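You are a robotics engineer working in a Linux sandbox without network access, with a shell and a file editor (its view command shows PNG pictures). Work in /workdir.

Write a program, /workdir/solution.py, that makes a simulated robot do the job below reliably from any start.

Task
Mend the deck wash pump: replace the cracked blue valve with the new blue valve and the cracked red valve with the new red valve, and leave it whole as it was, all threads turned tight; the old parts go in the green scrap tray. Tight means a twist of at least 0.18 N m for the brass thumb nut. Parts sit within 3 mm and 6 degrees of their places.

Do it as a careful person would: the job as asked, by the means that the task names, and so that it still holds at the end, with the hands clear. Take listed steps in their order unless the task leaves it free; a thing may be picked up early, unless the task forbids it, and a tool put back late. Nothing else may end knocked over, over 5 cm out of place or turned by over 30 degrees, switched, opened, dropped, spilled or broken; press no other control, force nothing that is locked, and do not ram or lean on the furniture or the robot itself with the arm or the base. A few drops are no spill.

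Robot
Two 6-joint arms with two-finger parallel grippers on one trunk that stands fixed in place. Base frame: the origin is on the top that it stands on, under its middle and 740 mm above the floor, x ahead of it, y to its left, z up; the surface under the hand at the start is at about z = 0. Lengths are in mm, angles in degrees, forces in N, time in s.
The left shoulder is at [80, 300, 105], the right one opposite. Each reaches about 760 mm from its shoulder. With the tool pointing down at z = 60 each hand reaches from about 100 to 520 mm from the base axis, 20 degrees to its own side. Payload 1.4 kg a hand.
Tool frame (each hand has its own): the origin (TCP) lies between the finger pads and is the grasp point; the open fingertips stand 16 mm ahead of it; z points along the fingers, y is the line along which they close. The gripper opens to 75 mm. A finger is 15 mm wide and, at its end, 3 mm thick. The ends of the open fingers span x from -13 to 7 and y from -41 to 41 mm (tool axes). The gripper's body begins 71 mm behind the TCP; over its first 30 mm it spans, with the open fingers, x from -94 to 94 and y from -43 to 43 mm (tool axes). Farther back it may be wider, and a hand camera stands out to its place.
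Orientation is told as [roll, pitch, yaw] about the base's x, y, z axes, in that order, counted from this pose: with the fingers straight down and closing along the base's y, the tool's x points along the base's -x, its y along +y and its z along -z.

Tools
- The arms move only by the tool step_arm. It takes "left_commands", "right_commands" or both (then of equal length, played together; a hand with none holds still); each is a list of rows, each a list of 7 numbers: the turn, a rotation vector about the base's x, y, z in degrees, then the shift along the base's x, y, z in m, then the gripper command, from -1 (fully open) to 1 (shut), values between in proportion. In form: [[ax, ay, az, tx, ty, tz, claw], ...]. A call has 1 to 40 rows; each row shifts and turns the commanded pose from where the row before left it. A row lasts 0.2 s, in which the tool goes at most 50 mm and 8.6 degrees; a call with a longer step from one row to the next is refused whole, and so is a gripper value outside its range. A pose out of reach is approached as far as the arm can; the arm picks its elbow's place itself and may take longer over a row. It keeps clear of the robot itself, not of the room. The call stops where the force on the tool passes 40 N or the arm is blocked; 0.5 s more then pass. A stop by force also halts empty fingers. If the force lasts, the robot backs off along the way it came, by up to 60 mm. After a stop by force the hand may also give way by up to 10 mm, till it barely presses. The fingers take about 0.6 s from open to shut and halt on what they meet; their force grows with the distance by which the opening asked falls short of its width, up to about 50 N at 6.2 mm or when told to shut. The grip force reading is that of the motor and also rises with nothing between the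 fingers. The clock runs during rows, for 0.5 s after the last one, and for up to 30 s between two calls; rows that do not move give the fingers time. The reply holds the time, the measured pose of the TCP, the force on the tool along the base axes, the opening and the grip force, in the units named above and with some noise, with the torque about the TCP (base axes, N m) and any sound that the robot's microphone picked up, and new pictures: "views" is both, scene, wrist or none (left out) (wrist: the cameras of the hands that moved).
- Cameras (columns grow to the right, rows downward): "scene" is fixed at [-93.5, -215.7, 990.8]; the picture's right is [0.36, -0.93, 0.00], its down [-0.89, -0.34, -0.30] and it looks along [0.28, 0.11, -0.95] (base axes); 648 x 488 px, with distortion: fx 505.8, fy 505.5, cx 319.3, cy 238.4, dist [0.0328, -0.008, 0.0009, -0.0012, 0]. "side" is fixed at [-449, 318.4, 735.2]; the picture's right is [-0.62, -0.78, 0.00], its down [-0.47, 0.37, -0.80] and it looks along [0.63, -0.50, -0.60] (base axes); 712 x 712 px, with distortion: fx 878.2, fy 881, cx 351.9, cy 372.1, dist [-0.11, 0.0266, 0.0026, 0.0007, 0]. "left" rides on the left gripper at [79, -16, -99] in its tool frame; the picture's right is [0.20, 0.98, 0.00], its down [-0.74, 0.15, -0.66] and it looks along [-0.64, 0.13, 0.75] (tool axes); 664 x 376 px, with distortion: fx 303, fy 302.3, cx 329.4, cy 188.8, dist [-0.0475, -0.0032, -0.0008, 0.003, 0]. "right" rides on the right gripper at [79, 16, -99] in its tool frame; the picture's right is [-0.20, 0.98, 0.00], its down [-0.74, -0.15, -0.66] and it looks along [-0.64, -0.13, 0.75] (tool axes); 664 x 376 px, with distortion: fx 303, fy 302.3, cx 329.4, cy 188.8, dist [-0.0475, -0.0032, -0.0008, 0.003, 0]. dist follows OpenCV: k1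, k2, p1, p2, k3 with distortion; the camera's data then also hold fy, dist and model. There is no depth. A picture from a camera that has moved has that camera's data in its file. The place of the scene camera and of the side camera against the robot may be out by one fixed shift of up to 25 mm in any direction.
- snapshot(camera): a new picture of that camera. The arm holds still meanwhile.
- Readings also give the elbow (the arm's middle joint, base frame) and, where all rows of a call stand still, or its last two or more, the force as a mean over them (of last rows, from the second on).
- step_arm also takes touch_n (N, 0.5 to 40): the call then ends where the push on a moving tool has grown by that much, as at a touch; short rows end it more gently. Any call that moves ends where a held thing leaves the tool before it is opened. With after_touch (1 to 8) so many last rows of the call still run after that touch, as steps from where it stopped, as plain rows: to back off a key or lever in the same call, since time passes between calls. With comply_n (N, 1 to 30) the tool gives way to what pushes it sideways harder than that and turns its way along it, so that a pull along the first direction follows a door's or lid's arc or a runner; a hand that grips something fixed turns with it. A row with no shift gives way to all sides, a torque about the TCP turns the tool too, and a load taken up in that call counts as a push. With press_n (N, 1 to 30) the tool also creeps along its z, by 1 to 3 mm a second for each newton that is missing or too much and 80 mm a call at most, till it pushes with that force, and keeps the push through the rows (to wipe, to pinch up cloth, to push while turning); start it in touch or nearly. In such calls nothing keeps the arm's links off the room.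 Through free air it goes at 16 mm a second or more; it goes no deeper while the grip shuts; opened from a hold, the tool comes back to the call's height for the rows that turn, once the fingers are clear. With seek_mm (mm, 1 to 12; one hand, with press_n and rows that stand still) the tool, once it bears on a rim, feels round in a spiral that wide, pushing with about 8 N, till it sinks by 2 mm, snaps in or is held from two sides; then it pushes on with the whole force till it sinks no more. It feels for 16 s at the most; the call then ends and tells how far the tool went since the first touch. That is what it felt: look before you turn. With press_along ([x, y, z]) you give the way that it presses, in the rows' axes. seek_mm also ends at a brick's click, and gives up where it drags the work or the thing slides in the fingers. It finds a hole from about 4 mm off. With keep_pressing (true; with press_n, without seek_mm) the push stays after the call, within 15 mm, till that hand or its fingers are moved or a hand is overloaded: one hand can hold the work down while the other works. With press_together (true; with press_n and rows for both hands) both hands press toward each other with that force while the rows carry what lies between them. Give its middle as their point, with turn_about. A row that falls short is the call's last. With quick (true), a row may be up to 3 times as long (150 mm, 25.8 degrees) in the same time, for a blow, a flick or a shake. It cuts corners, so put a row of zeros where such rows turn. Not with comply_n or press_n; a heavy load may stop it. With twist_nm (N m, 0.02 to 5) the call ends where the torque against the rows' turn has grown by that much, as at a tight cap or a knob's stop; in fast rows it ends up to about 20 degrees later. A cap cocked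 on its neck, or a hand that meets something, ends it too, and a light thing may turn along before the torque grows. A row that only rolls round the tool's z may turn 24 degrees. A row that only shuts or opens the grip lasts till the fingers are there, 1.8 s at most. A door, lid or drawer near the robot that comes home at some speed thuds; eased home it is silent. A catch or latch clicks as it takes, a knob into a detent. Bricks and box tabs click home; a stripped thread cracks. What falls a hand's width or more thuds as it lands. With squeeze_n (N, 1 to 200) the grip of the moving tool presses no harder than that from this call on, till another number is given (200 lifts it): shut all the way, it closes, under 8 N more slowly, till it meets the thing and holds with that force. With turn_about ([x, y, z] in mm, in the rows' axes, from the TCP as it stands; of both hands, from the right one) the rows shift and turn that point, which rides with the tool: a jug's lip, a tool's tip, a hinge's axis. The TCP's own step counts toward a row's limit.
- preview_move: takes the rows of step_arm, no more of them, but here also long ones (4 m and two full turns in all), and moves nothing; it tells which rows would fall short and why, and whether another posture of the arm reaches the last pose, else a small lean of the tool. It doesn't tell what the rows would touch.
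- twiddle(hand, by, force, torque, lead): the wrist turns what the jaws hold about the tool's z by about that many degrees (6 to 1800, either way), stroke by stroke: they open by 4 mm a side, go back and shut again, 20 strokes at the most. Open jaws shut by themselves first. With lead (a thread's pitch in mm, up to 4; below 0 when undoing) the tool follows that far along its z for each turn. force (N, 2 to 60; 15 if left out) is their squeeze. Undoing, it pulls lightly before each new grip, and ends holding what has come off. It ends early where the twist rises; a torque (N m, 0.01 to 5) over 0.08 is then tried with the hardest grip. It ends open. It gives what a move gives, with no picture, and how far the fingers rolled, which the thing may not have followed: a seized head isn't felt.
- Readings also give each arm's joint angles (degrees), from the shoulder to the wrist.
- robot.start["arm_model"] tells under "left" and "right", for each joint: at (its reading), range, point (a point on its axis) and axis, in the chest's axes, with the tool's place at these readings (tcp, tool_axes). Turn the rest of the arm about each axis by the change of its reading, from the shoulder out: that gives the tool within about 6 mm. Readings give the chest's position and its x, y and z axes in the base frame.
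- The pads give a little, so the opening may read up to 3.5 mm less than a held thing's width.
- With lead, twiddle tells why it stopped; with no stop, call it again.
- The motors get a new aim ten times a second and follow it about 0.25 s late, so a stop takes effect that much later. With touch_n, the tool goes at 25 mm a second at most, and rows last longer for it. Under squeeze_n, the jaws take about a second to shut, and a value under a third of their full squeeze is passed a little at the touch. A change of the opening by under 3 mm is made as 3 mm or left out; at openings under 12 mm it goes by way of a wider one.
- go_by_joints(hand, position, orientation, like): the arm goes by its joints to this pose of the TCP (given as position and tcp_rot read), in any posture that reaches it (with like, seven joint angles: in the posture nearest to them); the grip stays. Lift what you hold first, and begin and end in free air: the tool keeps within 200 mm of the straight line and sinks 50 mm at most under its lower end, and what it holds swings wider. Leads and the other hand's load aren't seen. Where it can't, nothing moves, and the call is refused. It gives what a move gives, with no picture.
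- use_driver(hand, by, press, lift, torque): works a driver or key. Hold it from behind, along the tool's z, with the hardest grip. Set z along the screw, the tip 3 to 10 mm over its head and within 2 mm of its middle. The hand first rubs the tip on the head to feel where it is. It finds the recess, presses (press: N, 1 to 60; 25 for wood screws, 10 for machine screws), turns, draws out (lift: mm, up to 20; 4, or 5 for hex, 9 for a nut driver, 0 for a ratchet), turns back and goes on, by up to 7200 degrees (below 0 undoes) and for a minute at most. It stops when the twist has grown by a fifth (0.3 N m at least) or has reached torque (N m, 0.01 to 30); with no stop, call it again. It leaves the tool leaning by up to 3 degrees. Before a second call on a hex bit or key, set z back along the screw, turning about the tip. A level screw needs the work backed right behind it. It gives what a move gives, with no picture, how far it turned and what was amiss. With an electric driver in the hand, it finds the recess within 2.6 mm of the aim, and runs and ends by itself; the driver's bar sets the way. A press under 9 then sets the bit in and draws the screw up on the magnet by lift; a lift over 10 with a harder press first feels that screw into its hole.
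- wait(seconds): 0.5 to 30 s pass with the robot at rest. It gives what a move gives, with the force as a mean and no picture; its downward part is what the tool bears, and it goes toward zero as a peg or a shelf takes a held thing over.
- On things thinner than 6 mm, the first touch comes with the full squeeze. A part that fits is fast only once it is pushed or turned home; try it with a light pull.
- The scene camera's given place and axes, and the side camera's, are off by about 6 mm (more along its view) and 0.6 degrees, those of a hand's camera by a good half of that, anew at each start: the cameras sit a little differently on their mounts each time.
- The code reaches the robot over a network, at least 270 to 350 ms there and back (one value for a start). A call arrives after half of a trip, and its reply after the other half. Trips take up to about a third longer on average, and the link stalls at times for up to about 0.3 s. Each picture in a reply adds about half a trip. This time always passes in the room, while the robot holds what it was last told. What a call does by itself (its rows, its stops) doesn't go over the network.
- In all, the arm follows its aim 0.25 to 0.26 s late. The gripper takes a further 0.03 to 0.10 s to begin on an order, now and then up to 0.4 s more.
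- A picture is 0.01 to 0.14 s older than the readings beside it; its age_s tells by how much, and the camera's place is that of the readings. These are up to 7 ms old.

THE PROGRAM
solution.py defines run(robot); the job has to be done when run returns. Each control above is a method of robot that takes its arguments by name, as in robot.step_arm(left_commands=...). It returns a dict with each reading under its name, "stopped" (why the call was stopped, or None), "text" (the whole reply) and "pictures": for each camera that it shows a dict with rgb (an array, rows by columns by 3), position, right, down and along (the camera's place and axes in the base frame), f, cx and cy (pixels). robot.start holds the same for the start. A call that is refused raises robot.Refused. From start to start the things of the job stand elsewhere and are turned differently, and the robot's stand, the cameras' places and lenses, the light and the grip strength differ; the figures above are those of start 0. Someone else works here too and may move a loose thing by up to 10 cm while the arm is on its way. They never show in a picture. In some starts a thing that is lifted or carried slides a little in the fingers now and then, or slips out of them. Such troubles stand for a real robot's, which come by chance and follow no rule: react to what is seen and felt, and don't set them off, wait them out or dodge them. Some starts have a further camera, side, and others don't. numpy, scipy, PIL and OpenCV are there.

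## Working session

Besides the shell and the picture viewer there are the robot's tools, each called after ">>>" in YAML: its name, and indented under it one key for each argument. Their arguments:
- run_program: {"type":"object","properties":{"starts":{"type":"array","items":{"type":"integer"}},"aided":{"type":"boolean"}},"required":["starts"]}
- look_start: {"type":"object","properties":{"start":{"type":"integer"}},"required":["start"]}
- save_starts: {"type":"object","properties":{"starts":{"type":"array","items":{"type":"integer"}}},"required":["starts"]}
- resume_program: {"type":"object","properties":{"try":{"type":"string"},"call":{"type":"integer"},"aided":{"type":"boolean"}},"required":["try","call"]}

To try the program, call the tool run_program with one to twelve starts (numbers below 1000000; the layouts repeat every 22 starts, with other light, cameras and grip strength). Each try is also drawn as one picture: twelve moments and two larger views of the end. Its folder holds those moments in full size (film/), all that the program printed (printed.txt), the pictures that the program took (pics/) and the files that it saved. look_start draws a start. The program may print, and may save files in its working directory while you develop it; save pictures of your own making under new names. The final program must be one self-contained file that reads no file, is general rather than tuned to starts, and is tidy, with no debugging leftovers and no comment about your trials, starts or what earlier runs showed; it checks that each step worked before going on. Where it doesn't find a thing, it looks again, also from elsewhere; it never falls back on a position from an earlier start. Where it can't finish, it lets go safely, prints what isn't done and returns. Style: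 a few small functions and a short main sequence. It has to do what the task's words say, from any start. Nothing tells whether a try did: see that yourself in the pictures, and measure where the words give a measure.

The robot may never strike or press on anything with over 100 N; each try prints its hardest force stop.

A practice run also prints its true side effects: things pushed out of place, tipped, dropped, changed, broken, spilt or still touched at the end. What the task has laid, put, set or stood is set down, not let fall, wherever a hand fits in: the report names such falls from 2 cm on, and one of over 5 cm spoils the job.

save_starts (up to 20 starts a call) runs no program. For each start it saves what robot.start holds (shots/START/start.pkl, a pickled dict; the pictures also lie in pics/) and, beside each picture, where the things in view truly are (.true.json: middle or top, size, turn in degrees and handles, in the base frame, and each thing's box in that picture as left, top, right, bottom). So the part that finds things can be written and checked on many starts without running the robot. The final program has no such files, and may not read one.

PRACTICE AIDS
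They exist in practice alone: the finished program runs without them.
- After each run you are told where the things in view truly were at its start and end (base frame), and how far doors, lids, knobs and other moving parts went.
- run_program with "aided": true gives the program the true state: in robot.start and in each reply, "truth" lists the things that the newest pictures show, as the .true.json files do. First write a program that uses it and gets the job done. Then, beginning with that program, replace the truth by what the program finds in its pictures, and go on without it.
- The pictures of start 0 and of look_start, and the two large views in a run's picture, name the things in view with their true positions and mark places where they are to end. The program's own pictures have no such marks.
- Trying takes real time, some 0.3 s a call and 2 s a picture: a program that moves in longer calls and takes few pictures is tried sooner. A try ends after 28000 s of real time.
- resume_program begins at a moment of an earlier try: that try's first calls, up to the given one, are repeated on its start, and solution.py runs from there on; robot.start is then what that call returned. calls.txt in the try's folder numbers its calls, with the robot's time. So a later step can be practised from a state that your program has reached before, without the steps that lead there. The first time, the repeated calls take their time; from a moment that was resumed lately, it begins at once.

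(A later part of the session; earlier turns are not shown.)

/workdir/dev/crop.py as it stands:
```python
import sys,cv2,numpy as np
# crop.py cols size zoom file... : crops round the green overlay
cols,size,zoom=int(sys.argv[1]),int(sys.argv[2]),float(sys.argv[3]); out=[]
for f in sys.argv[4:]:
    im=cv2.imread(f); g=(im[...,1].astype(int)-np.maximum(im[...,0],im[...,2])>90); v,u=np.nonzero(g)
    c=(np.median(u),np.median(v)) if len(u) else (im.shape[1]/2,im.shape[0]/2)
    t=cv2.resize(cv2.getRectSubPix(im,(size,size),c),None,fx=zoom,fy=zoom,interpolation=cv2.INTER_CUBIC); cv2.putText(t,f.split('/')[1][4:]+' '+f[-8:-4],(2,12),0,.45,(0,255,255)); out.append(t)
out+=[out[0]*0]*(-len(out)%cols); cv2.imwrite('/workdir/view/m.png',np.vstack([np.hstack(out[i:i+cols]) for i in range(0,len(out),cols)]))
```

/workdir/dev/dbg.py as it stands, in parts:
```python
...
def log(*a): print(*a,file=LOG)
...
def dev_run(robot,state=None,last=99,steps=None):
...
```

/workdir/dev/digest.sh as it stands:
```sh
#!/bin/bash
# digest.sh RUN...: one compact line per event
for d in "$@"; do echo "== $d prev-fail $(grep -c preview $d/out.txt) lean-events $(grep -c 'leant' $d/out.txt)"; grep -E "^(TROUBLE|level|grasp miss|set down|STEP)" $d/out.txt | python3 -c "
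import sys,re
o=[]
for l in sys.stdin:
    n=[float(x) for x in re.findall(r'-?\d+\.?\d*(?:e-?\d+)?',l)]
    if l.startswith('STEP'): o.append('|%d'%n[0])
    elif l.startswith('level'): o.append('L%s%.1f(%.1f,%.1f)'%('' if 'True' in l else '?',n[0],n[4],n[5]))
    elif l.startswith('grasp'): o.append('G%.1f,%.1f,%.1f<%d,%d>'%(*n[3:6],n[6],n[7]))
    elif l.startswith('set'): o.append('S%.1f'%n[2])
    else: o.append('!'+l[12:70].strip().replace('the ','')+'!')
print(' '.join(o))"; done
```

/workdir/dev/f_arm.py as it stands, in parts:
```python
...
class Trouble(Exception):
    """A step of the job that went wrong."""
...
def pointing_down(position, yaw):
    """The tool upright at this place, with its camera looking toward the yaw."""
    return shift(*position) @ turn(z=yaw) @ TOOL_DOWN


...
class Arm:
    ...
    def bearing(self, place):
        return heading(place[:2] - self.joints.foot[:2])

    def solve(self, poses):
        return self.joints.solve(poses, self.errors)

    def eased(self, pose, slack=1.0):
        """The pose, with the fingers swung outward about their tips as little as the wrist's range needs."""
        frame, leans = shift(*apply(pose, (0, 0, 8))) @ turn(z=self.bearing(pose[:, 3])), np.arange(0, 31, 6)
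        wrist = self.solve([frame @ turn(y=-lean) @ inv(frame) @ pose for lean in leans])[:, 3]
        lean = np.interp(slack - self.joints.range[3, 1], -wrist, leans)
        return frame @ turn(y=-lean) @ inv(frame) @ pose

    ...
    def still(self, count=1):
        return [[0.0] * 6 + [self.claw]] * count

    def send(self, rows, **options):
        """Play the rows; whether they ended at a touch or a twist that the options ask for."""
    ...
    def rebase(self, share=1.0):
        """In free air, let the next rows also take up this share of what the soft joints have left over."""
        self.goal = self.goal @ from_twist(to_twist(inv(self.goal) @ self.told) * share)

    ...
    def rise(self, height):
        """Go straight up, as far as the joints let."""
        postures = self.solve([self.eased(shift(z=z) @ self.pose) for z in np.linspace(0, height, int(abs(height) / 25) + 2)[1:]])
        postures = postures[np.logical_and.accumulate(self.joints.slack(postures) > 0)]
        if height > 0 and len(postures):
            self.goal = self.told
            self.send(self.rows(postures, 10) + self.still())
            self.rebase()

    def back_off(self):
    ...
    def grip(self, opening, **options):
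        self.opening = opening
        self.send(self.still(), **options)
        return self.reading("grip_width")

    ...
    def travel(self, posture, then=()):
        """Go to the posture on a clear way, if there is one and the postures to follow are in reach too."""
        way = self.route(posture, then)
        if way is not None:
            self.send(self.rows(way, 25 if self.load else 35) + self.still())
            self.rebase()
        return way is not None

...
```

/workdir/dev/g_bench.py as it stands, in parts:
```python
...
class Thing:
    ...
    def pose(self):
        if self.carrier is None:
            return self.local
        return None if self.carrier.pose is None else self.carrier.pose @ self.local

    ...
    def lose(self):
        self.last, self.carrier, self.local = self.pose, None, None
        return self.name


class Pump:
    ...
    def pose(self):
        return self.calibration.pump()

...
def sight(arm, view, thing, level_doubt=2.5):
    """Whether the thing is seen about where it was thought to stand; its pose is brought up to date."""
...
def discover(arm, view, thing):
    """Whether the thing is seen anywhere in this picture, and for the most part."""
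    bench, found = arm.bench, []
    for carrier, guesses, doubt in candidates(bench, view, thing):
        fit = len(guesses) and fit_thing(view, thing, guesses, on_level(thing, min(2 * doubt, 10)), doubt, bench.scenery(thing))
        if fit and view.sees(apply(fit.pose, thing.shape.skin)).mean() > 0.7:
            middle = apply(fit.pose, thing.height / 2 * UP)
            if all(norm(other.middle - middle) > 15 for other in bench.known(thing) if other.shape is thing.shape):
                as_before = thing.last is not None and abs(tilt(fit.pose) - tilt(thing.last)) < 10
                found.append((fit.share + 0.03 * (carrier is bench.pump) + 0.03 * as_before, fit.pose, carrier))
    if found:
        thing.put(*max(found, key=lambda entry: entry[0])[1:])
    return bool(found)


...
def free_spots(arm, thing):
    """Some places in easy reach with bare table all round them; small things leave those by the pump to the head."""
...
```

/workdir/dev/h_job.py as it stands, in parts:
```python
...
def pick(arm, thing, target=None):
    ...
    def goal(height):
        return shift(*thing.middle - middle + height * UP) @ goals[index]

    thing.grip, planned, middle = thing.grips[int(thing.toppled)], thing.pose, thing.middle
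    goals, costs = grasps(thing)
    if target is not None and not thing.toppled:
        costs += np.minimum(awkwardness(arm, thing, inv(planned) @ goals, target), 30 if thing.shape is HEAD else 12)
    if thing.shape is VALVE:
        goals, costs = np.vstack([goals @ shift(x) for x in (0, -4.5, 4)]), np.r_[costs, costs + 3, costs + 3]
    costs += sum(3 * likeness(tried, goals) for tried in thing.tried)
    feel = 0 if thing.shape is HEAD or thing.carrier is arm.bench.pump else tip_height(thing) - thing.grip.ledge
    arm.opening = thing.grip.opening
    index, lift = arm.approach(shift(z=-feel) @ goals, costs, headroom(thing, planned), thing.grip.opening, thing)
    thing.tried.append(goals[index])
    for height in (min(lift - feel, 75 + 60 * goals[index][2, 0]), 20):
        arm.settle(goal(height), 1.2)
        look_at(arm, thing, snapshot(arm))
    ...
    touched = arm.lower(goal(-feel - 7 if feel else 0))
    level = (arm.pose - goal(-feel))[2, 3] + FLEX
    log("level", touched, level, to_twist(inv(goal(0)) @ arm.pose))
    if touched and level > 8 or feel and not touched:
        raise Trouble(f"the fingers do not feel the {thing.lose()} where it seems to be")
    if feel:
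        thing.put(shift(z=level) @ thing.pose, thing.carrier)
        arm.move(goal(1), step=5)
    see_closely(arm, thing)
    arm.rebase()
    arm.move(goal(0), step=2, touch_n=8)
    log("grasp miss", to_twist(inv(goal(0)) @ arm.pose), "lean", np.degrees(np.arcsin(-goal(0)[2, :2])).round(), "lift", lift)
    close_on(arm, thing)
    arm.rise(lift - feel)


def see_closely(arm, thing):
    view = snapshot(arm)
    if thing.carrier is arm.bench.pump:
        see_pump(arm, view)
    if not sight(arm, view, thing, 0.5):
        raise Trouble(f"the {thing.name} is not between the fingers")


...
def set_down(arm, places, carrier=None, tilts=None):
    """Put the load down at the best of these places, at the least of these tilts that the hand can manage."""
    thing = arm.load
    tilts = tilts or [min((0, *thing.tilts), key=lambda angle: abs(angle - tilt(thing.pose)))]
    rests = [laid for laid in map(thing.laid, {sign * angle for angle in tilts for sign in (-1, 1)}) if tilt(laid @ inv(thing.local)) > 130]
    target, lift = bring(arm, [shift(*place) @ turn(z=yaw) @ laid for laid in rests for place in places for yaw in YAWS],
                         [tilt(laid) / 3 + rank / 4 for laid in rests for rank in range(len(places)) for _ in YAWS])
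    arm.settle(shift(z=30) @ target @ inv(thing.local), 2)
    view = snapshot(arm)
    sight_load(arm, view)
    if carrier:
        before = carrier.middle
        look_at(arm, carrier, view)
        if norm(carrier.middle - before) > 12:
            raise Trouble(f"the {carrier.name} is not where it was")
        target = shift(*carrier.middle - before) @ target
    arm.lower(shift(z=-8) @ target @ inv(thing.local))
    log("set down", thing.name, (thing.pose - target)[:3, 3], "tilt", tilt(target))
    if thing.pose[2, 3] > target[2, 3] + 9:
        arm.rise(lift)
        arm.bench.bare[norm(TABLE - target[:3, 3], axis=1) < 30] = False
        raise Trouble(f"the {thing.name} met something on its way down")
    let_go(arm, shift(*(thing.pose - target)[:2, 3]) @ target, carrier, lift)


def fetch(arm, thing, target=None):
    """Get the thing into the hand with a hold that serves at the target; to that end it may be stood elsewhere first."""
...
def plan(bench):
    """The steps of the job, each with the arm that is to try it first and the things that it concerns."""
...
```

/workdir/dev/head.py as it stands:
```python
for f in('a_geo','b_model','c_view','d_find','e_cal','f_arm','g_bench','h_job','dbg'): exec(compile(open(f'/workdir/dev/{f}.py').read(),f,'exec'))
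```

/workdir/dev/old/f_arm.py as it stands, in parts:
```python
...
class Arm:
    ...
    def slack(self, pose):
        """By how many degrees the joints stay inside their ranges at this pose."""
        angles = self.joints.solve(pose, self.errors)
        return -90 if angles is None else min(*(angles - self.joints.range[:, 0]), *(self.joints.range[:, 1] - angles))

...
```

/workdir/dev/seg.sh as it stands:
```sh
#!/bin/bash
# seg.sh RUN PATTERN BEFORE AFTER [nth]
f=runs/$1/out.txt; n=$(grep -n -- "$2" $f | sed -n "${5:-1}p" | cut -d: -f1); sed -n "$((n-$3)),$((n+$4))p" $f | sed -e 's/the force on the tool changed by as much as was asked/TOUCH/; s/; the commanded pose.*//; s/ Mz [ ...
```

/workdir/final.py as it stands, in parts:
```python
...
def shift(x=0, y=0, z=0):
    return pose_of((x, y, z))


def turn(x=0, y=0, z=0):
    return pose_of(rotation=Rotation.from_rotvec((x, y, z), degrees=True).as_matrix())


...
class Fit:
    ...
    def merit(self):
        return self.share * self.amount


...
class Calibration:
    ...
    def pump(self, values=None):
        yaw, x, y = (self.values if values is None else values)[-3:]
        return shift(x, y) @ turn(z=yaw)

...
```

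```bash
cd /workdir; cat dev/c_view.py; cat dev/d_find.py
```

```text
# ---------------------------------------------------------------- pictures

class View:
    """An undistorted picture with its camera's pose and the things known to stand in the way."""

    def __init__(self, picture):
        self.lens = np.array([[picture["f"], 0, picture["cx"]],
                              [0, picture.get("fy", picture["f"]), picture["cy"]], [0, 0, 1]], float)
        self.size = picture["rgb"].shape[1::-1]
        maps = cv2.initUndistortRectifyMap(self.lens, np.array(picture.get("dist", np.zeros(5)), float), None,
                                           self.lens, self.size, cv2.CV_32FC1)
        self.rgb = cv2.remap(np.ascontiguousarray(picture["rgb"]), *maps, cv2.INTER_CUBIC, borderMode=cv2.BORDER_REPLICATE)
        self.smooth = cv2.GaussianBlur(self.rgb.astype(np.float32), (0, 0), 0.6)
        self.hues = -np.diff(np.log(cv2.GaussianBlur(self.smooth, (0, 0), 0.6) + 6), axis=2)
        axes = Rotation.from_matrix(np.c_[picture["right"], picture["down"], picture["along"]]).as_matrix()
        self.told = self.camera = pose_of(picture["position"], axes)
        self.blockers = []

    def project(self, points):
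        local = apply(inv(self.camera), points)
        return (local / np.maximum(local[..., 2:], 1e-3)) @ self.lens[:2].T

    def at_height(self, pixels, z):
        rays = np.c_[pixels, np.ones(len(pixels))] @ (self.camera[:3, :3] @ inv(self.lens)).T
        return self.camera[:3, 3] + rays * (z - self.camera[2, 3]) / np.minimum(rays[:, 2:], -1e-3)

    @functools.lru_cache(8)
    def mask(self, colour):
        """Where the picture has this colour."""
        warm, yellow = self.hues.transpose(2, 0, 1)
        return {"glare": (self.smooth.min(2) > 140) & (yellow < 0.12) | (self.smooth[..., :2].min(2) > 240),
                "red": (warm > 0.48) & (yellow < 0.1 + 0.4 * warm) & (yellow > -0.2),
                "blue": (warm < -0.12) & (yellow < -0.22) & (warm + yellow < -0.45),
                "green": (warm < -0.07) & (yellow > 0.03) & (self.smooth[..., 1] > 30),
                "grey": (np.abs(warm + yellow) < 0.27) | (self.smooth.max(2) < 80),
                "brass": (warm > -0.1) & (warm < 0.5) & (yellow > 0.62)}[colour]

    def table_mask(self, places):
        """Where the picture has the colour of the wood that prevails at these places."""
        hues = self.sample(self.hues, places)
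        warm, yellow = np.median(hues[hues[:, 1] >= np.percentile(hues[:, 1], 55)], 0)
        return (np.abs(self.hues[..., 0] - warm) < 0.14) & (np.abs(self.hues[..., 1] - 1.15 * yellow) < 0.7 * yellow)

    def sample(self, image, points):
        columns, rows = np.round(self.project(points)).astype(int).T
        return image[rows, columns]

    def blobs(self, colour, z):
        """The patches of this colour as (place at the height z, area in square mm)."""
        _, _, stats, middles = cv2.connectedComponentsWithStats(self.mask(colour).astype(np.uint8))
        kept = 1 + np.flatnonzero(stats[1:, 4] >= 5)
        places = self.at_height(middles[kept], z)
        return zip(places, stats[kept, 4] * (apply(inv(self.camera), places)[:, 2] / self.lens[0, 0]) ** 2)

    def sees(self, points, others=(), margin=-0.3, border=4):
        """Which points lie in the picture and are hidden neither by the blockers nor by the others."""
        pixels = self.project(points)
        seen = np.all((pixels > border) & (pixels < np.array(self.size) - 1 - border), 1)
        for things, grow in ((others, margin), (self.blockers, 1.2)):
            for shape, pose in things:
                back = inv(pose)
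                seen[seen] = ~shape.hides(apply(back, points[seen]), apply(back, self.camera[:3, 3]), grow)
        return seen

    def overlap(self, shape, pose, colour, others):
        """How well (0 to 1) the shape's picture and the coloured patch there agree, where both can be seen."""
        drawn = np.zeros(self.size[::-1], np.uint8)
        for corners in shape.corners:
            pixels = np.clip(self.project(apply(pose, corners)), -2000, 2000)
            cv2.fillConvexPoly(drawn, cv2.convexHull(pixels.round().astype(np.int32)), 1)
        size = np.sqrt(drawn.sum())
        rows, columns = (k[::int(size ** 2 / 600) + 1] for k in np.nonzero(cv2.dilate(drawn, np.ones((int(size / 2) + 1,) * 2))))
        seen = self.sees(self.at_height(np.c_[columns, rows], apply(pose, shape.skin)[:, 2].mean() + 3), others)
        drawn, coloured, glare = (image[rows, columns][seen] for image in (drawn > 0, self.mask(colour), self.mask("glare")))
        coloured = coloured & (drawn | (colour != "grey"))
        return (drawn & coloured).sum() / (np.maximum(coloured, drawn * (1 - 0.75 * glare)).sum() + 5)

    def contour(self, shape, pose, others):
        """The shape's visible edge points (in its own frame), their pixels, normals and weights."""
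        points, steps = shape.outline(apply(inv(pose), self.camera[:3, 3]))
        seen = self.sees(apply(pose, points), [(shape, pose), *others])
        points, steps = points[seen], steps[seen]
        pixels = self.project(apply(pose, points))
        along = self.project(apply(pose, points + steps)) - pixels
        length = norm(along, axis=1) + 1e-9
        return points, pixels, along[:, ::-1] * (1, -1) / length[:, None], np.minimum(length / 4, 1.5)

    def nearest_edges(self, pixels, normals, reach):
        """How far along each normal the likeliest edge lies, and how clear (0 to 1) it is."""
        steps = np.arange(-reach - 1.5, reach + 1.6, 0.5)
        line = pixels[:, None] + normals[:, None] * steps[:, None]
        side = normals[:, None, ::-1] * (1, -1)
        left, middle, right = (cv2.remap(self.smooth, (line + k * side).astype(np.float32), None, cv2.INTER_LINEAR,
                                         borderMode=cv2.BORDER_REPLICATE) for k in (-1, 0, 1))
        profile = (left + middle + right) / 3
        across = norm(profile[:, 2:] - profile[:, :-2], axis=2)
        along = norm(right - left, axis=2)[:, 2:-2] / 2
        before, here, after = across[:, :-2], across[:, 1:-1], across[:, 2:]
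        clear = np.maximum(here - along, 0) / (4 + 0.04 * profile[:, 2:-2].mean(2))
        clear = np.where((here >= before) & (here > after), clear ** 2 / (1 + clear ** 2), 0)
        best = np.arange(len(pixels)), np.argmax(clear * here ** 0.3 * np.exp(-(steps[2:-2] / reach) ** 2), 1)
        fraction = (before - after)[best] / np.minimum((before - 2 * here + after)[best], -1e-6) / 2
        return steps[2:-2][best[1]] + 0.5 * np.clip(fraction, -1, 1), clear[best]

    @functools.lru_cache(4)
    def direction_maps(self, slack):
        """For eight directions, how clear an edge that faces that way is within the slack of each pixel."""
        soft = cv2.GaussianBlur(self.smooth, (0, 0), 0.7)
        dx, dy = (cv2.Sobel(soft, -1, *order) / 8 for order in ((1, 0), (0, 1)))
        xx, yy, xy = (dx * dx).sum(2), (dy * dy).sum(2), (dx * dy).sum(2)
        angle, power = np.arctan2(2 * xy, xx - yy) / 2, (xx + yy) / (4 + 0.04 * soft.mean(2)) ** 2
        maps = [(power / (1 + power) * np.cos(angle - k * np.pi / 8) ** 8).astype(np.float32) for k in range(8)]
        near = [cv2.dilate(m, np.ones((2 * slack + 1,) * 2)) for m in maps]
        return [cv2.GaussianBlur(m, (0, 0), 0.4 * slack) - 0.7 * cv2.blur(m, (10 * slack + 5,) * 2) for m in near]


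class Fit:
    """A shape's pose found in a picture, the information in it, and the share and amount of edge that agrees."""

    def __init__(self, pose, information=np.zeros((6, 6)), share=0.0, amount=0.0):
        self.pose, self.information, self.share, self.amount = pose, information, share, amount

    def merit(self):
        return self.share * self.amount


def refine(view, shape, guess, covariance, others=(), reaches=(5, 3, 2, 1.5), start=None):
    """Pull the shape's edges onto the picture's, held to the guess by its covariance (a twist in its own frame)."""
    pose, prior = guess if start is None else start, inv(covariance)
    for reach in reaches:
        points, pixels, normals, length = view.contour(shape, pose, others)
        if len(points) < 8:
            return Fit(guess)
        offsets, clear = view.nearest_edges(pixels, normals, reach)
        targets = pixels + normals * offsets[:, None]
        for _ in range(3):
            relative = inv(view.camera) @ pose
            local = apply(relative, points)
            flat = local[:, :2] / local[:, 2:]
            errors = ((targets - flat * view.lens.diagonal()[:2] - view.lens[:2, 2]) * normals).sum(1)
            pull = normals * view.lens.diagonal()[:2] / local[:, 2:]
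            pull = np.c_[pull, -(pull * flat).sum(1)] @ relative[:3, :3]
            slope = np.c_[np.radians(np.cross(points, pull)), pull]
            agree = clear / (1 + (errors / (0.5 * reach)) ** 2) ** 2
            weighted = slope.T * agree * length / (0.6 * reach) ** 2
            information = weighted @ slope
            step = np.linalg.solve(information + prior, weighted @ errors - prior @ to_twist(inv(guess) @ pose))
            pose = pose @ from_twist(step)
    amount = (agree * length).sum()
    return Fit(pose, information, amount / length.sum(), amount)


def search(view, shape, guesses, covariance, radius, others=(), slack=2, tries=4, judge=Fit.merit, upright=False):
    """Slide each guess's outline over the picture by up to the radius (px), and refine the best matches.

    The covariance is about the shape's own axes or, if upright, about those of the base."""
    pad = radius + 5
    maps = [np.pad(m, pad) for m in view.direction_maps(slack)]
    found = []
    for guess in guesses:
        _, pixels, normals, length = view.contour(shape, guess, others)
        if len(pixels) < 8:
            continue
        picks = np.searchsorted(np.cumsum(length), (np.arange(120) + 0.5) / 120 * length.sum())
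        bins = np.round(np.arctan2(normals[picks, 1], normals[picks, 0]) * 8 / np.pi).astype(int) % 8
        score = sum(maps[b][v:v + 2 * radius + 1:slack, u:u + 2 * radius + 1:slack]
                    for b, (u, v) in zip(bins, np.round(pixels[picks]).astype(int) + 5))
        row, column = np.unravel_index(score.argmax(), score.shape)
        found.append((score.max(), guess, pixels.mean(0), np.array([column, row]) * slack - radius))
    fits = []
    for _, guess, middle, slide in sorted(found, key=lambda f: -f[0])[:tries]:
        axes = np.kron(np.eye(2), guess[:3, :3] if upright else np.eye(3))
        own = axes.T @ covariance @ axes
        fits.append(refine(view, shape, slid(view, guess, own, middle, slide), own, others, (2 * slack + 2, 4, 3, 2, 1.5)))
    return max(fits, key=judge, default=Fit(guesses[0]))


def slid(view, pose, covariance, middle, slide):
    """The likeliest change of the pose that moves its picture, round the middle pixel, by the slide."""
    depth = apply(inv(view.camera), pose[:3, 3])[2]
    pixels = middle + 25 * np.array([(1, 0), (-1, 0), (0, 1), (0, -1)])
    points = apply(inv(pose) @ view.camera, np.c_[pixels, np.ones(4)] @ inv(view.lens).T * depth)

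    def misfit(twist):
        moved = view.project(apply(pose @ from_twist(twist), points))
        return np.r_[(moved - pixels - slide).ravel(), np.linalg.solve(np.linalg.cholesky(covariance), twist)]

    return pose @ from_twist(least_squares(misfit, np.zeros(6), max_nfev=6).x)


def hunt(view, shape, guess, covariance, others=()):
    """The best fit when the guess may be far off, by ever narrower rounds of random guesses."""
    best, random = Fit(guess), np.random.default_rng(0)
    for scale, radius, slack, count, tries in ((1.3, 100, 4, 100, 8), (0.7, 40, 3, 30, 4), (0.4, 12, 2, 20, 3)):
        twists = random.multivariate_normal(np.zeros(6), covariance * scale ** 2, count)
        guesses = [best.pose] + [best.pose @ from_twist(twist) for twist in twists]
        best = max(best, search(view, shape, guesses, covariance, radius, others, slack, tries), key=Fit.merit)
    return best


def find_pump(view):
    """The whole pump's fit in a distant picture, tried at each likely pair of hose ports or of nuts."""
    def spots(colour, z):
        return [place for place, area in view.blobs(colour, z) if 60 < area < 1200 and norm(place[:2]) < 450]

    pairs = [(a, b, PORT_Y) for a in spots("red", PORT_Z) for b in spots("blue", PORT_Z) if abs(norm(a - b) - 2 * PORT_X) < 12]
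    nuts = spots("brass", HEAD_TOP + 12)
    pairs += [(a, b, 0) for a in nuts for b in nuts if abs(norm(a - b) - 2 * STUD_X) < 12]
    guesses = [shift(*(a + b)[:2] / 2) @ turn(z=heading(a - b) + flip) @ shift(y=-y) for a, b, y in pairs
               for flip in ((0, 180) if y else (0,))]
    guesses = [g @ turn(z=yaw) for g in guesses for yaw in (-5, 0, 5)] or [np.eye(4)]
    return search(view, WHOLE_PUMP, guesses, spread(0.3, 0.3, 5, 15, 15, 1), 12, slack=1, tries=6)




def find_leaflet(view):
    """Where the leaflet stands behind the pump: the pose with no table showing on its face, but just outside it."""
    def table_share(points):
        points = (np.array(points) @ poses[:, :3, :3].transpose(0, 2, 1) + poses[:, None, :3, 3]).reshape(-1, 3)
        seen, share = view.sees(points), np.full(len(points), 0.3)
        share[seen] = view.sample(wood, points[seen])
        return share.reshape(len(poses), -1).mean(1)

    def frame(margin):
        slope = np.array([0.57, 0, 1])
        return ([(0, y, 0) - margin * (slope if margin < 0 else np.eye(3)[0]) for y in range(-200, 201, 40)]
                + [slope * z + (0, side * (210 + margin), 0) for z in range(10, 200, 40) for side in (-1, 1)])

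    wood = cv2.blur(view.table_mask(TABLE[view.sees(TABLE) & (TABLE[:, 0] < 250)]) * 1.0, (3, 3))
    poses = np.array([shift(x, y) @ turned for turned in (turn(z=yaw) for yaw in range(-30, 31, 3))
                      for x in range(230, 470, 10) for y in range(-220, 221, 15)])
    return poses[np.argmax(table_share(frame(12) + frame(25)) - table_share(frame(-10) + frame(-25)))]
```

```bash
cd /workdir; python dev/crop.py 5 110 2.6 runs/029_start74/dbg/d05{3,4,5,6}.jpg runs/029_start74/dbg/d06{0,5,8}.jpg runs/029_start74/dbg/d07{1,4,5}.jpg; W=190 bash dev/seg.sh 029_start57 "has left the fingers" 0 70 | grep -v "step r" | cut -c1-150 | grep -v " col 0.00" | head -40
```

```text
TROUBLE the new blue valve has left the fingers
[d053 #220] bare
[d055 #220] new blue valve 0.43 19 col 0.74 t0 d [ 2.46 -0.52 -0.  ] true [47.0, -177.0, 13.0] y-72 t0 err [ 0.5  7.1 -0.5]
[d056 #220] new blue valve 0.31 7 col 0.74 t90 d [ 7.89 -1.25  0.  ] true [47.0, -177.0, 13.0] y-72 t0 err [ 5.2 10.6 -1.3]
[d057 #220] new blue valve 0.36 10 col 0.74 t110 d [ 4.28 -0.02  0.  ] true [47.0, -177.0, 13.0] y-72 t0 err [ 2.3  7.8 -2.2]
[d058 #220] new blue valve 0.36 11 col 0.72 t180 d [-3.55  0.66 -0.  ] true [47.0, -177.0, 13.0] y-72 t0 err [-5.5  8.3 -1.3]
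  #221 preview 15 short: row 15 (row 15: the arm would meet the robot's body; short by 16.0 mm and 0.0 degrees; no clear posture reaches the last 
  #222 preview 16 short: row 16 (row 16: the arm would meet the robot's body; short by 16.0 mm and 0.0 degrees; no clear posture reaches the last 
  #223 preview 15 short: row 15 (row 15: the arm would meet the robot's body; short by 11.0 mm and 0.0 degrees; no clear posture reaches the last 
  #224 preview 16 short: row 16 (row 16: the arm would meet the robot's body; short by 11.0 mm and 0.0 degrees; no clear posture reaches the last 
  #225 preview 13 short: row 11, 12, 13 (row 11: the arm would meet the robot's body; short by 17.0 mm and 0.0 degrees; no clear posture reaches t
  #226 preview 16 short: row 14, 15, 16 (row 14: the arm would meet the robot's body; short by 17.0 mm and 0.0 degrees; no clear posture reaches t
  #227 preview 12 short: row 12 (row 12: the arm would meet the robot's body; short by 4.0 mm and 0.0 degrees; no clear posture reaches the last p
[d060 #232] new blue valve 0.30 24 col 0.84 t0 d [-0.13  1.24  0.  ] true [47.0, -177.0, 13.0] y-72 t0 err [ 0.1  3.  -0.5]
[d061 #232] new blue valve 0.13 9 col 0.69 t90 d [ 6.7   9.44 -0.  ] true [47.0, -177.0, 13.0] y-72 t0 err [ 1.   0.5 -1.3]
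[d062 #232] new blue valve 0.21 11 col 0.73 t110 d [10.63 -6.53  0.  ] true [47.0, -177.0, 13.0] y-72 t0 err [ 1.   6.8 -2.2]
[d063 #232] new blue valve 0.41 17 col 0.75 t180 d [ 0.09 -2.17 -0.  ] true [47.0, -177.0, 13.0] y-72 t0 err [ 0.3 -0.4 -1.3]
[d064 #232] new blue valve 0.49 20 col 0.77 t180 d [-0.15  0.7  -2.43] true [47.0, -177.0, 13.0] y-72 t0 err [ 0.1  0.2 -3.7]
TROUBLE the new blue valve is not where it was
  #235 preview 7 short: row 5, 6, 7 (row 5: the arm would meet the robot's body; short by 5.0 mm and 0.0 degrees; no clear posture reaches the la
  #236 preview 12 short: row 10, 11, 12 (row 10: the arm would meet the robot's body; short by 4.0 mm and 0.0 degrees; no clear posture reaches th
  #237 preview 7 short: row 5, 6, 7 (row 5: the arm would meet the robot's body; short by 10.0 mm and 0.0 degrees; no clear posture reaches the l
  #238 preview 12 short: row 10, 11, 12 (row 10: the arm would meet the robot's body; short by 9.0 mm and 0.0 degrees; no clear posture reaches th
  #239 preview 15 short: row 14, 15 (row 14: the arm would meet the robot's body; short by 14.0 mm and 0.0 degrees; no clear posture reaches the l
  #240 preview 17 short: row 16, 17 (row 16: the arm would meet the robot's body; short by 13.0 mm and 0.0 degrees; no clear posture reaches the l
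  #241 preview 7 short: row 6, 7 (row 6: the arm would meet the robot's body; short by 8.0 mm and 0.0 degrees; no clear posture reaches the last 
  #242 preview 12 short: row 11, 12 (row 11: the arm would meet the robot's body; short by 6.0 mm and 0.0 degrees; no clear posture reaches the la
  #243 preview 8 short: row 8 (row 8: the arm would meet the robot's body; short by 11.0 mm and 0.0 degrees; no clear posture reaches the last po
  #244 preview 12 short: row 12 (row 12: the arm would meet the robot's body; short by 11.0 mm and 0.0 degrees; no clear posture reaches the last 
  #245 preview 7 short: row 6, 7 (row 6: the arm would meet the robot's body; short by 13.0 mm and 0.0 degrees; no clear posture reaches the last
  #246 preview 12 short: row 11, 12 (row 11: the arm would meet the robot's body; short by 12.0 mm and 0.0 degrees; no clear posture reaches the l
  #247 preview 8 short: row 7, 8 (row 7: the arm would meet the robot's body; short by 15.0 mm and 0.0 degrees; no clear posture reaches the last
  #248 preview 13 short: row 12, 13 (row 12: the arm would meet the robot's body; short by 14.0 mm and 0.0 degrees; no clear posture reaches the l
  #249 preview 7 short: row 6, 7 (row 6: the arm would meet the robot's body; short by 15.0 mm and 0.0 degrees; no clear posture reaches the last
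  #250 preview 12 short: row 11, 12 (row 11: the arm would meet the robot's body; short by 14.0 mm and 0.0 degrees; no clear posture reaches the l
  #251 preview 8 short: row 5, 6, 7, 8 (row 5: the arm would meet the robot's body; short by 10.0 mm and 0.0 degrees; no clear posture reaches th
  #252 preview 12 short: row 9, 10, 11, 12 (row 9: the arm would meet the robot's body; short by 10.0 mm and 0.0 degrees; no clear posture reaches
  #253 preview 7 short: row 4, 5, 6, 7 (row 4: the arm would meet the robot's body; short by 8.0 mm and 0.0 degrees; no clear posture reaches the
  #254 preview 12 short: row 9, 10, 11, 12 (row 9: the arm would meet the robot's body; short by 8.0 mm and 0.0 degrees; no clear posture reaches 
[d066 #258] new blue valve 0.35 33 col 0.82 t0 d [-1.3   1.12  0.  ] true [47.0, -177.0, 13.0] y-72 t0 err [-1.8  3.1 -0.5]
```

View /workdir/view/m.png

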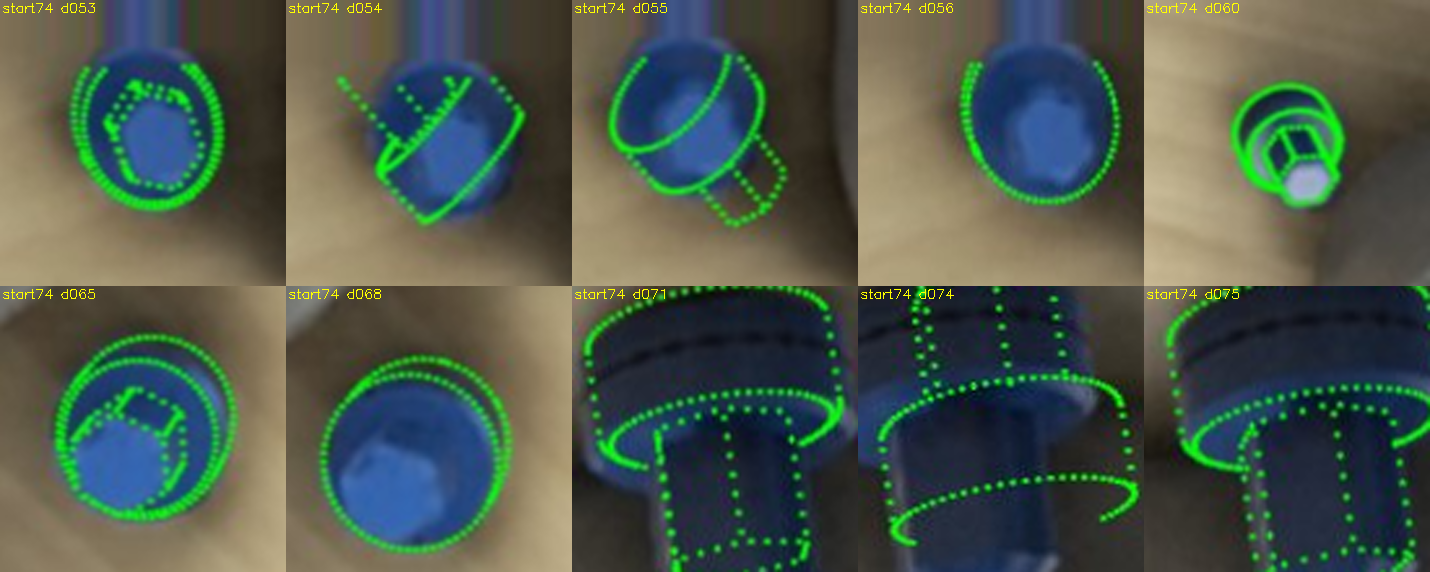

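```bash
cd /workdir; cat > dev/t_tilt.py <<'EOF'
import re,glob,collections,numpy as np
G=collections.defaultdict(list)
for f in sorted(glob.glob('runs/0[12]*/out.txt')):
    if int(f[5:8])<20: continue
    for l in open(f):
        m=re.match(r'\[d(\d+) #(\d+)\] (.*?) ([\d.]+) (\d+) col ([\d.]+) t(\d+) d .* true \[(.*?)\] y\S+ t(\S+) err \[(.*?)\]',l)
        if m and 'head' not in m[3] and 'tray' not in m[3]:
            e=np.array(m[10].split(),float)
            if np.hypot(*e[:2])<30 and abs(e[2])<15: G[f[5:-8],m[2],m[3]].append((int(m[7]),float(m[4]),int(m[5]),float(m[6]),float(m[9]),m[1]))
rows=[]
for k,v in G.items():
    if len({t for t,*_ in v})<3: continue
    first={}
    for e in v:
        if e[1]>.18 and e[2]>6 and e[3]>.45: first.setdefault(e[0],e)
    if first: rows.append((k,list(first.values())))
print(len(rows),collections.Counter((k[2].split()[-1],round(v[0][4],-1)) for k,v in rows))
for a in (0,.25,.5,.75,1,1.5,2):
  for c in (1,2,4):
    bad=[]
    for k,v in rows:
        b=max(v,key=lambda e:e[1]*e[2]**a*e[3]**c)
        if abs(b[0]-b[4])>25: bad.append((k[0],b[5],b[0],b[4]))
    print(a,c,len(bad),sum(b[3]>25 for b in bad), bad if len(bad)<6 else '')
EOF
python dev/t_tilt.py
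```

```text
132 Counter({('valve', 0.0): 84, ('nut', 180.0): 29, ('nut', 0.0): 12, ('valve', 110.0): 7})
0 1 14 1 
0 2 13 2 
0 4 6 2 
0.25 1 9 0 
0.25 2 5 0 [('023_start57', '076', 110, 0.0), ('029_start74', '056', 180, 0.0), ('029_start74', '068', 180, 0.0), ('029_start74', '082', 180, 0.0), ('029_start87', '143', 180, 0.0)]
0.25 4 4 0 [('023_start57', '076', 110, 0.0), ('029_start74', '056', 180, 0.0), ('029_start74', '082', 180, 0.0), ('029_start87', '143', 180, 0.0)]
0.5 1 6 0 
0.5 2 4 0 [('023_start57', '076', 110, 0.0), ('029_start74', '056', 180, 0.0), ('029_start74', '082', 180, 0.0), ('029_start87', '143', 180, 0.0)]
0.5 4 4 0 [('023_start57', '076', 110, 0.0), ('029_start74', '056', 180, 0.0), ('029_start74', '082', 180, 0.0), ('029_start87', '143', 180, 0.0)]
0.75 1 4 0 [('023_start57', '076', 110, 0.0), ('029_start74', '056', 180, 0.0), ('029_start74', '082', 180, 0.0), ('029_start87', '143', 180, 0.0)]
0.75 2 4 0 [('023_start57', '076', 110, 0.0), ('029_start74', '056', 180, 0.0), ('029_start74', '082', 180, 0.0), ('029_start87', '143', 180, 0.0)]
0.75 4 3 0 [('023_start57', '076', 110, 0.0), ('029_start74', '056', 180, 0.0), ('029_start87', '143', 180, 0.0)]
1 1 3 0 [('023_start57', '076', 110, 0.0), ('029_start74', '056', 180, 0.0), ('029_start87', '143', 180, 0.0)]
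1 2 3 0 [('023_start57', '076', 110, 0.0), ('029_start74', '056', 180, 0.0), ('029_start87', '143', 180, 0.0)]
1 4 3 0 [('023_start57', '076', 110, 0.0), ('029_start74', '056', 180, 0.0), ('029_start87', '143', 180, 0.0)]
1.5 1 3 0 [('023_start57', '076', 110, 0.0), ('029_start74', '056', 180, 0.0), ('029_start87', '143', 180, 0.0)]
1.5 2 2 0 [('023_start57', '076', 110, 0.0), ('029_start74', '056', 180, 0.0)]
1.5 4 2 0 [('023_start57', '076', 110, 0.0), ('029_start74', '056', 180, 0.0)]
2 1 1 0 [('023_start57', '076', 110, 0.0)]
2 2 1 0 [('023_start57', '076', 110, 0.0)]
2 4 1 0 [('023_start57', '076', 110, 0.0)]
```

```bash
cd /workdir; grep -lE "nut .* t(180|90|4[0-9]|17[0-9])(\.[0-9])? err" runs/0[12]*/out.txt; echo; grep -lE "valve .* t(180|9[0-9]|1[01][0-9]|17[0-9])(\.[0-9])? err" runs/0[12]*/out.txt; echo; grep -c "has left the fingers" runs/0[12]*/out.txt | grep -v ":0"; echo; grep -h "has left the fingers" runs/0[12]*/out.txt | sort | uniq -c; ls runs | wc -l
```

```text
runs/023_start50/out.txt

runs/017_start3/out.txt
runs/029_start57/out.txt
runs/029_start81/out.txt

runs/017_start1/out.txt:1
runs/017_start3/out.txt:1
runs/017_start9/out.txt:1
runs/018_start3/out.txt:1
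runs/020_start13/out.txt:1
runs/023_start50/out.txt:1
runs/029_start50/out.txt:2
runs/029_start57/out.txt:2
runs/029_start81/out.txt:1
runs/029_start87/out.txt:1

      2 TROUBLE the cracked blue valve has left the fingers
      3 TROUBLE the new blue valve has left the fingers
      2 TROUBLE the new red valve has left the fingers
      1 TROUBLE the pump head has left the fingers
      4 TROUBLE the thumb nut has left the fingers
86
```

```bash
cd /workdir; bash dev/digest.sh runs/023_start50 runs/029_start50 runs/029_start87 runs/017_start1 runs/017_start9 runs/018_start3 runs/020_start13 | cut -c1-900; ls runs | tr '\n' ' '
```

```text
== runs/023_start50 prev-fail 0 lean-events 0
|0 |1 |2 !thumb nut has left fingers! !thumb nut is not where it was! !thumb nut is not where it was! !thumb nut is not where it was! !thumb nut is not where it was! !thumb nut is not where it was! !thumb nut is not where it was! !thumb nut is not where it was! !thumb nut is not where it was! L0.2(1.0,0.3) G-0.6,-0.7,-0.4<24,0> S-0.3 |3 S-2.9 |4 L?1.6(0.1,-0.5) G-0.3,-0.4,-0.1<12,0> S-0.8 |5 L?1.6(0.8,0.4) G0.7,-0.1,-0.1<12,0> S2.2 |6 L6.0(-0.9,0.5) G-1.8,0.0,-0.7<12,0> |7 L?1.1(1.0,-0.2) G-0.2,0.4,0.4<12,0> S0.3 |8 L3.4(0.2,-0.5) G-0.1,0.4,0.2<12,0> |9 L?2.1(-0.1,0.1) G-0.1,0.2,-0.5<12,0> |10 L-0.6(-0.1,0.4) G-1.0,0.6,-0.6<0,0> |11 !thumb nut is not where it was! !thumb nut is not where it was! !thumb nut is not where it was! !thumb nut is not where it was! !thumb nut is not where it was! !thumb nut is not where it was! !thumb nut is not where it was! !thumb nut is not where it was! !th
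== runs/029_start50 prev-fail 0 lean-events 0
|0 |1 |2 S-3.0 |3 !thumb nut has left fingers! L1.4(0.2,-0.2) G-0.6,-0.5,-1.8<0,0> S0.1 |4 L?2.6(-0.9,0.6) G0.6,-0.5,1.0<12,0> S-3.0 |5 L?1.9(-1.4,-0.5) G-0.2,0.7,0.9<12,0> S2.0 |6 L-0.9(1.0,-0.1) G0.0,-0.3,-0.1<12,0> |7 L?1.3(0.6,-0.2) G-0.0,-0.1,0.7<12,0> S1.7 |8 L-0.3(-0.3,0.6) G-0.6,-0.5,-0.3<0,0> |9 L?1.9(-1.1,-1.2) G-1.0,-0.2,0.5<12,0> |10 L1.1(-0.1,0.6) G-0.5,0.2,-0.3<0,0> |11 L2.1(0.0,0.4) G-0.7,0.5,-0.5<0,0> !thumb nut has left fingers! L1.9(0.7,0.5) G0.1,-0.5,-0.2<0,0> |12
== runs/029_start87 prev-fail 0 lean-events 0
|0 |1 |2 S-3.8 |3 S-4.4 |4 L?-0.7(1.7,-0.5) G-0.7,0.1,-0.1<12,0> S-2.5 |5 L?2.5(0.3,0.7) G0.8,0.6,0.3<12,0> S3.2 |6 L0.5(0.9,0.5) G0.2,0.9,0.5<-12,0> |7 L?1.3(1.0,0.6) G1.1,0.9,0.2<12,0> S4.2 |8 L-0.2(-0.7,1.1) G-0.6,-0.3,-0.2<0,8> |9 L?0.4(-0.1,0.4) G0.3,0.1,1.5<12,0> |10 L2.0(-0.1,0.2) G-0.6,0.8,-0.0<0,0> |11 L1.9(-0.7,0.1) G1.0,-0.8,-0.8<0,0> !thumb nut has left fingers! L1.1(0.0,-0.2) G0.1,-0.8,-1.1<0,0> |12
== runs/017_start1 prev-fail 0 lean-events 0
|0 |1 |2 S-1.9 |3 |4 S-2.5 |5 S-2.5 |6 |7 S1.8 |8 !new blue valve has left fingers! !new blue valve and pump cannot both be seen! !new blue valve and pump cannot both be seen! !new blue valve and pump cannot both be seen! !new blue valve and pump cannot both be seen!
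== runs/017_start9 prev-fail 0 lean-events 0
|0 |1 |2 S4.8 |3 |4 S-1.8 |5 !pump head has left fingers! |6 |7 !cracked blue valve is not where it was! !cracked blue valve is nowhere to be seen! !cracked blue valve is nowhere to be seen! !cracked blue valve is nowhere to be seen! !cracked blue valve is nowhere to be seen!
== runs/018_start3 prev-fail 10 lean-events 0
|0 |1 |2 S-1.5 |3 S-2.5 |4 G1.2,0.1,0.0<12,48> S-1.5 |5 G0.0,0.7,-1.1<12,75> !cracked blue valve has left fingers! |6 G-0.6,0.1,-0.6<12,135> !new blue valve is not where it was! G0.1,0.4,0.1<12,75> !new blue valve is not where it was! G0.1,0.9,-0.8<24,135> !new blue valve does not go into its place! G-0.7,-0.2,-0.9<24,135> |7 G-0.7,-1.1,-0.4<12,105> S1.1 |8 G-0.0,-0.3,-0.1<12,135> !new red valve is not where it was! !new red valve is not where it was! !new red valve is not where it was! !new red valve is not where it was! !new red valve is not where it was! G0.3,0.5,-0.8<12,75> !new red valve is not where it was! G-0.9,-0.7,-0.5<12,75> !new red valve is not where it was! !new red valve is not where it was!
== runs/020_start13 prev-fail 138 lean-events 0
|0 |1 |2 G0.4,0.2,-1.7<0,-10> S-1.1 |3 G1.6,1.2,2.2<24,9> !new red valve has left fingers! !new red valve is not where it was! !new red valve is not where it was! G-1.4,0.8,-0.8<0,0> S-3.6
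003_start0 004_start0 004_start1 004_start4 005_start1 005_start4 006_start1 007_start1 008_start1 009_start1 010_start0 010_start1 010_start16 010_start3 011_start0 011_start1 011_start16 012_start0 012_start1 012_start16 013_start0 013_start2 014_start0 014_start2 015_start0 015_start2 015_start6 016_start0 017_start1 017_start10 017_start3 017_start5 017_start7 017_start9 018_start0 018_start1 018_start3 018_start9 019_start0 019_start1 020_start11 020_start13 020_start15 020_start17 020_start18 020_start21 020_start5 020_start8 021_start11 022_start11 022_start13 022_start15 022_start17 022_start19 022_start21 022_start8 023_start15 023_start19 023_start46 023_start50 023_start55 023_start57 023_start65 023_start8 024_start88 024_start93 025_start55 026_start19 026_start55 026_start57 026_start74 026_start77 026_start78 027_start1 027_start4 027_start78 028_start1 028_start4 029_start19 029_start50 029_start55 029_start57 029_start74 029_start78 029_start81 029_start87 
```

```bash
cd /workdir; bash dev/digest.sh runs/023_start57 runs/026_start57 | cut -c1-700; W=210 bash dev/seg.sh 029_start57 "has left the fingers" 7 0 1; echo; W=210 bash dev/seg.sh 029_start57 "has left the fingers" 9 0 2; echo;  W=210 bash dev/seg.sh 029_start81 "has left the fingers" 10 0 1
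```

```text
== runs/023_start57 prev-fail 125 lean-events 0
|0 |1 |2 S-3.6 |3 S-2.1 |4 L?2.1(-0.3,-0.7) G0.6,0.8,0.1<24,0> S-2.3 |5 L?1.5(0.5,0.4) G0.1,-0.8,0.3<12,0> !scrap tray is not where it was! S2.0 |6 L7.0(3.6,1.0) G-0.9,0.9,-0.4<-24,-7> !new blue valve does not go into its place! L2.4(0.9,-0.2) G0.4,-0.5,0.3<12,0> |7 L?1.1(0.5,0.3) G-0.2,0.1,0.1<12,0> S-0.4 |8 !new red valve is too near robot for this grasp! L6.3(-2.0,0.1) G0.4,-1.1,-0.8<35,7> !fingers missed new red valve! !right hand finds no way in for new red valve! !left hand finds no way in for new red valve! !right hand finds no way in for new red valve! !left hand finds no way in for new red valve! !right hand finds no way in for new red valve! !left hand finds no way in for new red v
== runs/026_start57 prev-fail 4 lean-events 0
|0 |1 |2 L1.4(0.3,0.3) G0.0,0.2,-1.4<-12,0> S-0.4 |3 L1.5(1.4,0.5) G-1.4,1.3,-0.6<-24,7> S-4.7
  #208 step r 3  t456.4 p[46.4, -160.1, 34.4] F[-0.1, 0.3, -0.2] w20.8 
[d052 #209] new blue valve 0.39 36 col 0.78 t0 d [ 0.03 -1.19 -0.13] true [49.0, -169.0, 13.0] y-68 t0 err [-1.1  2.   2.7]
  #210 step r 3 {'touch_n': 8} t458.6 p[46.6, -160.9, 34.1] F[0.1, 0.4, -0.3] w20.8 
grasp miss [-0.29 -0.08  0.33 -1.17  0.07 -0.57] lean [-12.  -0.] lift 75
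  #211 step r 1 {'squeeze_n': 30} t460.1 p[46.6, -161.9, 34.1] F[0.0, -0.2, 0.6] w12.5 
  #212 step r 10  t461.8 p[47.0, -161.4, 74.2] F[0.4, 0.0, -0.7] w0.0 stopped in row 6 (right hand): the held thing left the tool
  #213 wait r 0 {'seconds': 1} t463.6 p[47.1, -161.4, 74.1] F[0.4, 0.1, -0.1] w0.0 
TROUBLE the new blue valve has left the fingers

  #386 step r 3  t778.2 p[41.6, -65.9, 38.0] F[-0.7, -0.7, -1.2] w20.8 
[d115 #387] new red valve 0.45 40 col 0.93 t0 d [ 0.08  0.97 -0.19] true [40.0, -68.0, 13.0] y-121 t0 err [-2.2  5.7  2.8]
  #388 step r 2 {'touch_n': 8} t780.2 p[41.9, -66.1, 37.5] F[0.5, 0.8, 1.2] w20.8 
grasp miss [-0.06 -0.16  0.21 -0.18  0.27 -0.61] lean [-0.  8.] lift 135
  #389 step r 1 {'squeeze_n': 30} t781.6 p[41.4, -67.2, 37.4] F[-0.7, -0.2, 3.0] w12.8 
  #390 step r 19  t786.4 p[41.1, -67.1, 169.4] F[0.2, -0.6, -1.3] w12.8 
[d116 #391] new red valve 0.43 23 col 0.94 t8 d [-0.26 -0.33  0.68] true [37.0, -66.0, 145.0] y-120 t7 err [-0.4  5.8  3.5]
  #393 step r 23  t790.7 p[102.7, -75.4, 188.6] F[-0.3, 0.1, -1.2] w0.0 heard: thud | stopped in row 11 (right hand): the held thing left the tool
  #394 wait r 0 {'seconds': 1} t792.5 p[102.5, -75.4, 188.5] F[0.0, 1.2, 0.7] w0.0 
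TROUBLE the new red valve has left the fingers

level True 2.1720811544795637 [-0.16  0.58 -0.05  0.09 -0.05  2.29]
  #227 step r 3  t506.2 p[122.1, -241.4, 29.3] F[0.7, -0.1, 0.2] w20.0 
[d051 #228] new blue valve 0.43 37 col 0.93 t0 d [-2.01  1.04 -0.21] true [115.0, -250.0, 13.0] y-93 t0 err [-3.4 -2.   5. ]
  #229 step r 4 {'touch_n': 8} t508.9 p[117.8, -241.3, 30.6] F[1.0, -0.3, 0.1] w20.0 
grasp miss [-0.09 -0.26  0.2   0.06  0.   -0.64] lean [-34.   7.] lift 30
  #230 step r 1 {'squeeze_n': 30} t510.2 p[117.8, -240.8, 30.6] F[-0.7, -0.6, 0.0] w12.7 
  #231 step r 5  t511.4 p[116.7, -241.5, 37.8] F[0.0, -0.6, -1.1] w12.7 right hand out of reach: row 2 (row 2: the arm would meet the robot's body; short by 7.0 mm and 0.0 degrees)
[d052 #232] new blue valve 0.31 18 col 0.96 t7 d [-0.48  0.81 -8.33] true [114.0, -248.0, 20.0] y-93 t0 err [-4.  -4.  -3.1]
  #234 step r 28  t514.6 p[178.8, -230.8, 88.4] F[-0.8, 0.5, -0.6] w0.3 stopped in row 4 (right hand): the held thing left the tool
  #235 wait r 0 {'seconds': 1} t516.5 p[178.8, -230.6, 88.4] F[-0.4, -0.3, -0.2] w0.3 
TROUBLE the new blue valve has left the fingers
```

```bash
cd /workdir; mkdir -p old7; cp dev/[a-h]_*.py dev/dbg.py old7/; cat > /tmp/e.py <<'EOF'
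import sys; sys.path.insert(0,'dev'); from sub import sub
sub('dev/g_bench.py',
("found.append((fit.share + 0.03 * (carrier is bench.pump) + 0.03 * as_before, fit.pose, carrier))",
 "found.append((fit.merit() * fit.amount * (1 + 0.1 * (carrier is bench.pump) + 0.1 * as_before), fit.pose, carrier))"))
sub('dev/h_job.py',
("    see_closely(arm, thing)\n    arm.rebase()","    see_closely(arm, thing, 0.5 if level < 4 else 2.5)\n    arm.rebase()"),
("def see_closely(arm, thing):","def see_closely(arm, thing, level_doubt):"),
("if not sight(arm, view, thing, 0.5):","if not sight(arm, view, thing, level_doubt):"),
("(0, -4.5, 4)","(0, -4, 4)"),
("if thing.pose[2, 3] > target[2, 3] + 9:","if thing.pose[2, 3] > target[2, 3] + (14 if carrier else 9):"))
sub('dev/f_arm.py',
('''        """Go straight up, as far as the joints let."""
        postures = self.solve([self.eased(shift(z=z) @ self.pose) for z in np.linspace(0, height, int(abs(height) / 25) + 2)[1:]])
        postures = postures[np.logical_and.accumulate(self.joints.slack(postures) > 0)]
        if height > 0 and len(postures):
            self.goal = self.told
            self.send(self.rows(postures, 10) + self.still())
            self.rebase()
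''','''        """Go straight up or, where that is barred, back along the fingers, as far as the joints let."""
        top = self.pose[2, 3] + height
        for way, least in ((UP, 0), (self.pose[:3, 2] / min(self.pose[2, 2], -0.5), 12)):
            height = top - self.pose[2, 3]
            steps = np.linspace(0, height, int(abs(height) / 25) + 2)[1:]
            postures = self.solve([self.eased(shift(*way * step) @ self.pose) for step in steps])
            postures = postures[np.logical_and.accumulate(self.joints.slack(postures) > 0)]
            if height > least and len(postures):
                self.goal = self.told
                self.send(self.rows(postures, 10) + self.still())
                self.rebase()
'''))
EOF
python /tmp/e.py; cat >> dev/dbg.py <<'EOF'
def take(arm,thing): fetch(arm,thing,arm.bench.pump.pose@thing.home)
def dropper(height,lean,side=0):
    def drop(arm,thing):
        if arm.load is not thing: take(arm,thing)
        spot=free_spots(arm,thing)[0]
        for yaw in (0,30,-30,60):
            if arm.travel(arm.solve([pointing_down(spot+height*UP,arm.bearing(spot)+yaw)@turn(y=-lean)@turn(x=side)])[0]): break
        else: raise Trouble('no drop pose')
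        thing.lose(); arm.grip(60); log('DROPPED',thing.name); arm.send(arm.still(5))
    return drop
def drop_test(b):
    n,v=b.nuts[1],b.new[0]; r=b.right
    return plan(b)[:3]+[(dropper(130,35),r,n),(dropper(90,45,15),r,n),(dropper(150,20),r,n),(take,r,n),(park,r,n),(dropper(130,30),r,v),(dropper(90,45,15),r,v),(dropper(150,20),r,v),(take,r,v),(park,r,v)]
EOF
cat > solution.py <<'EOF'
exec(open('/workdir/dev/head.py').read())
def run(robot):
    dev_run(robot,steps=drop_test)
EOF
python dev/t_smoke.py 0 2>&1 | tail -3
```

```text
0 [ 320.04 -139.96] [289.96 269.95] [229.96 130.03] 696.5 33s
```

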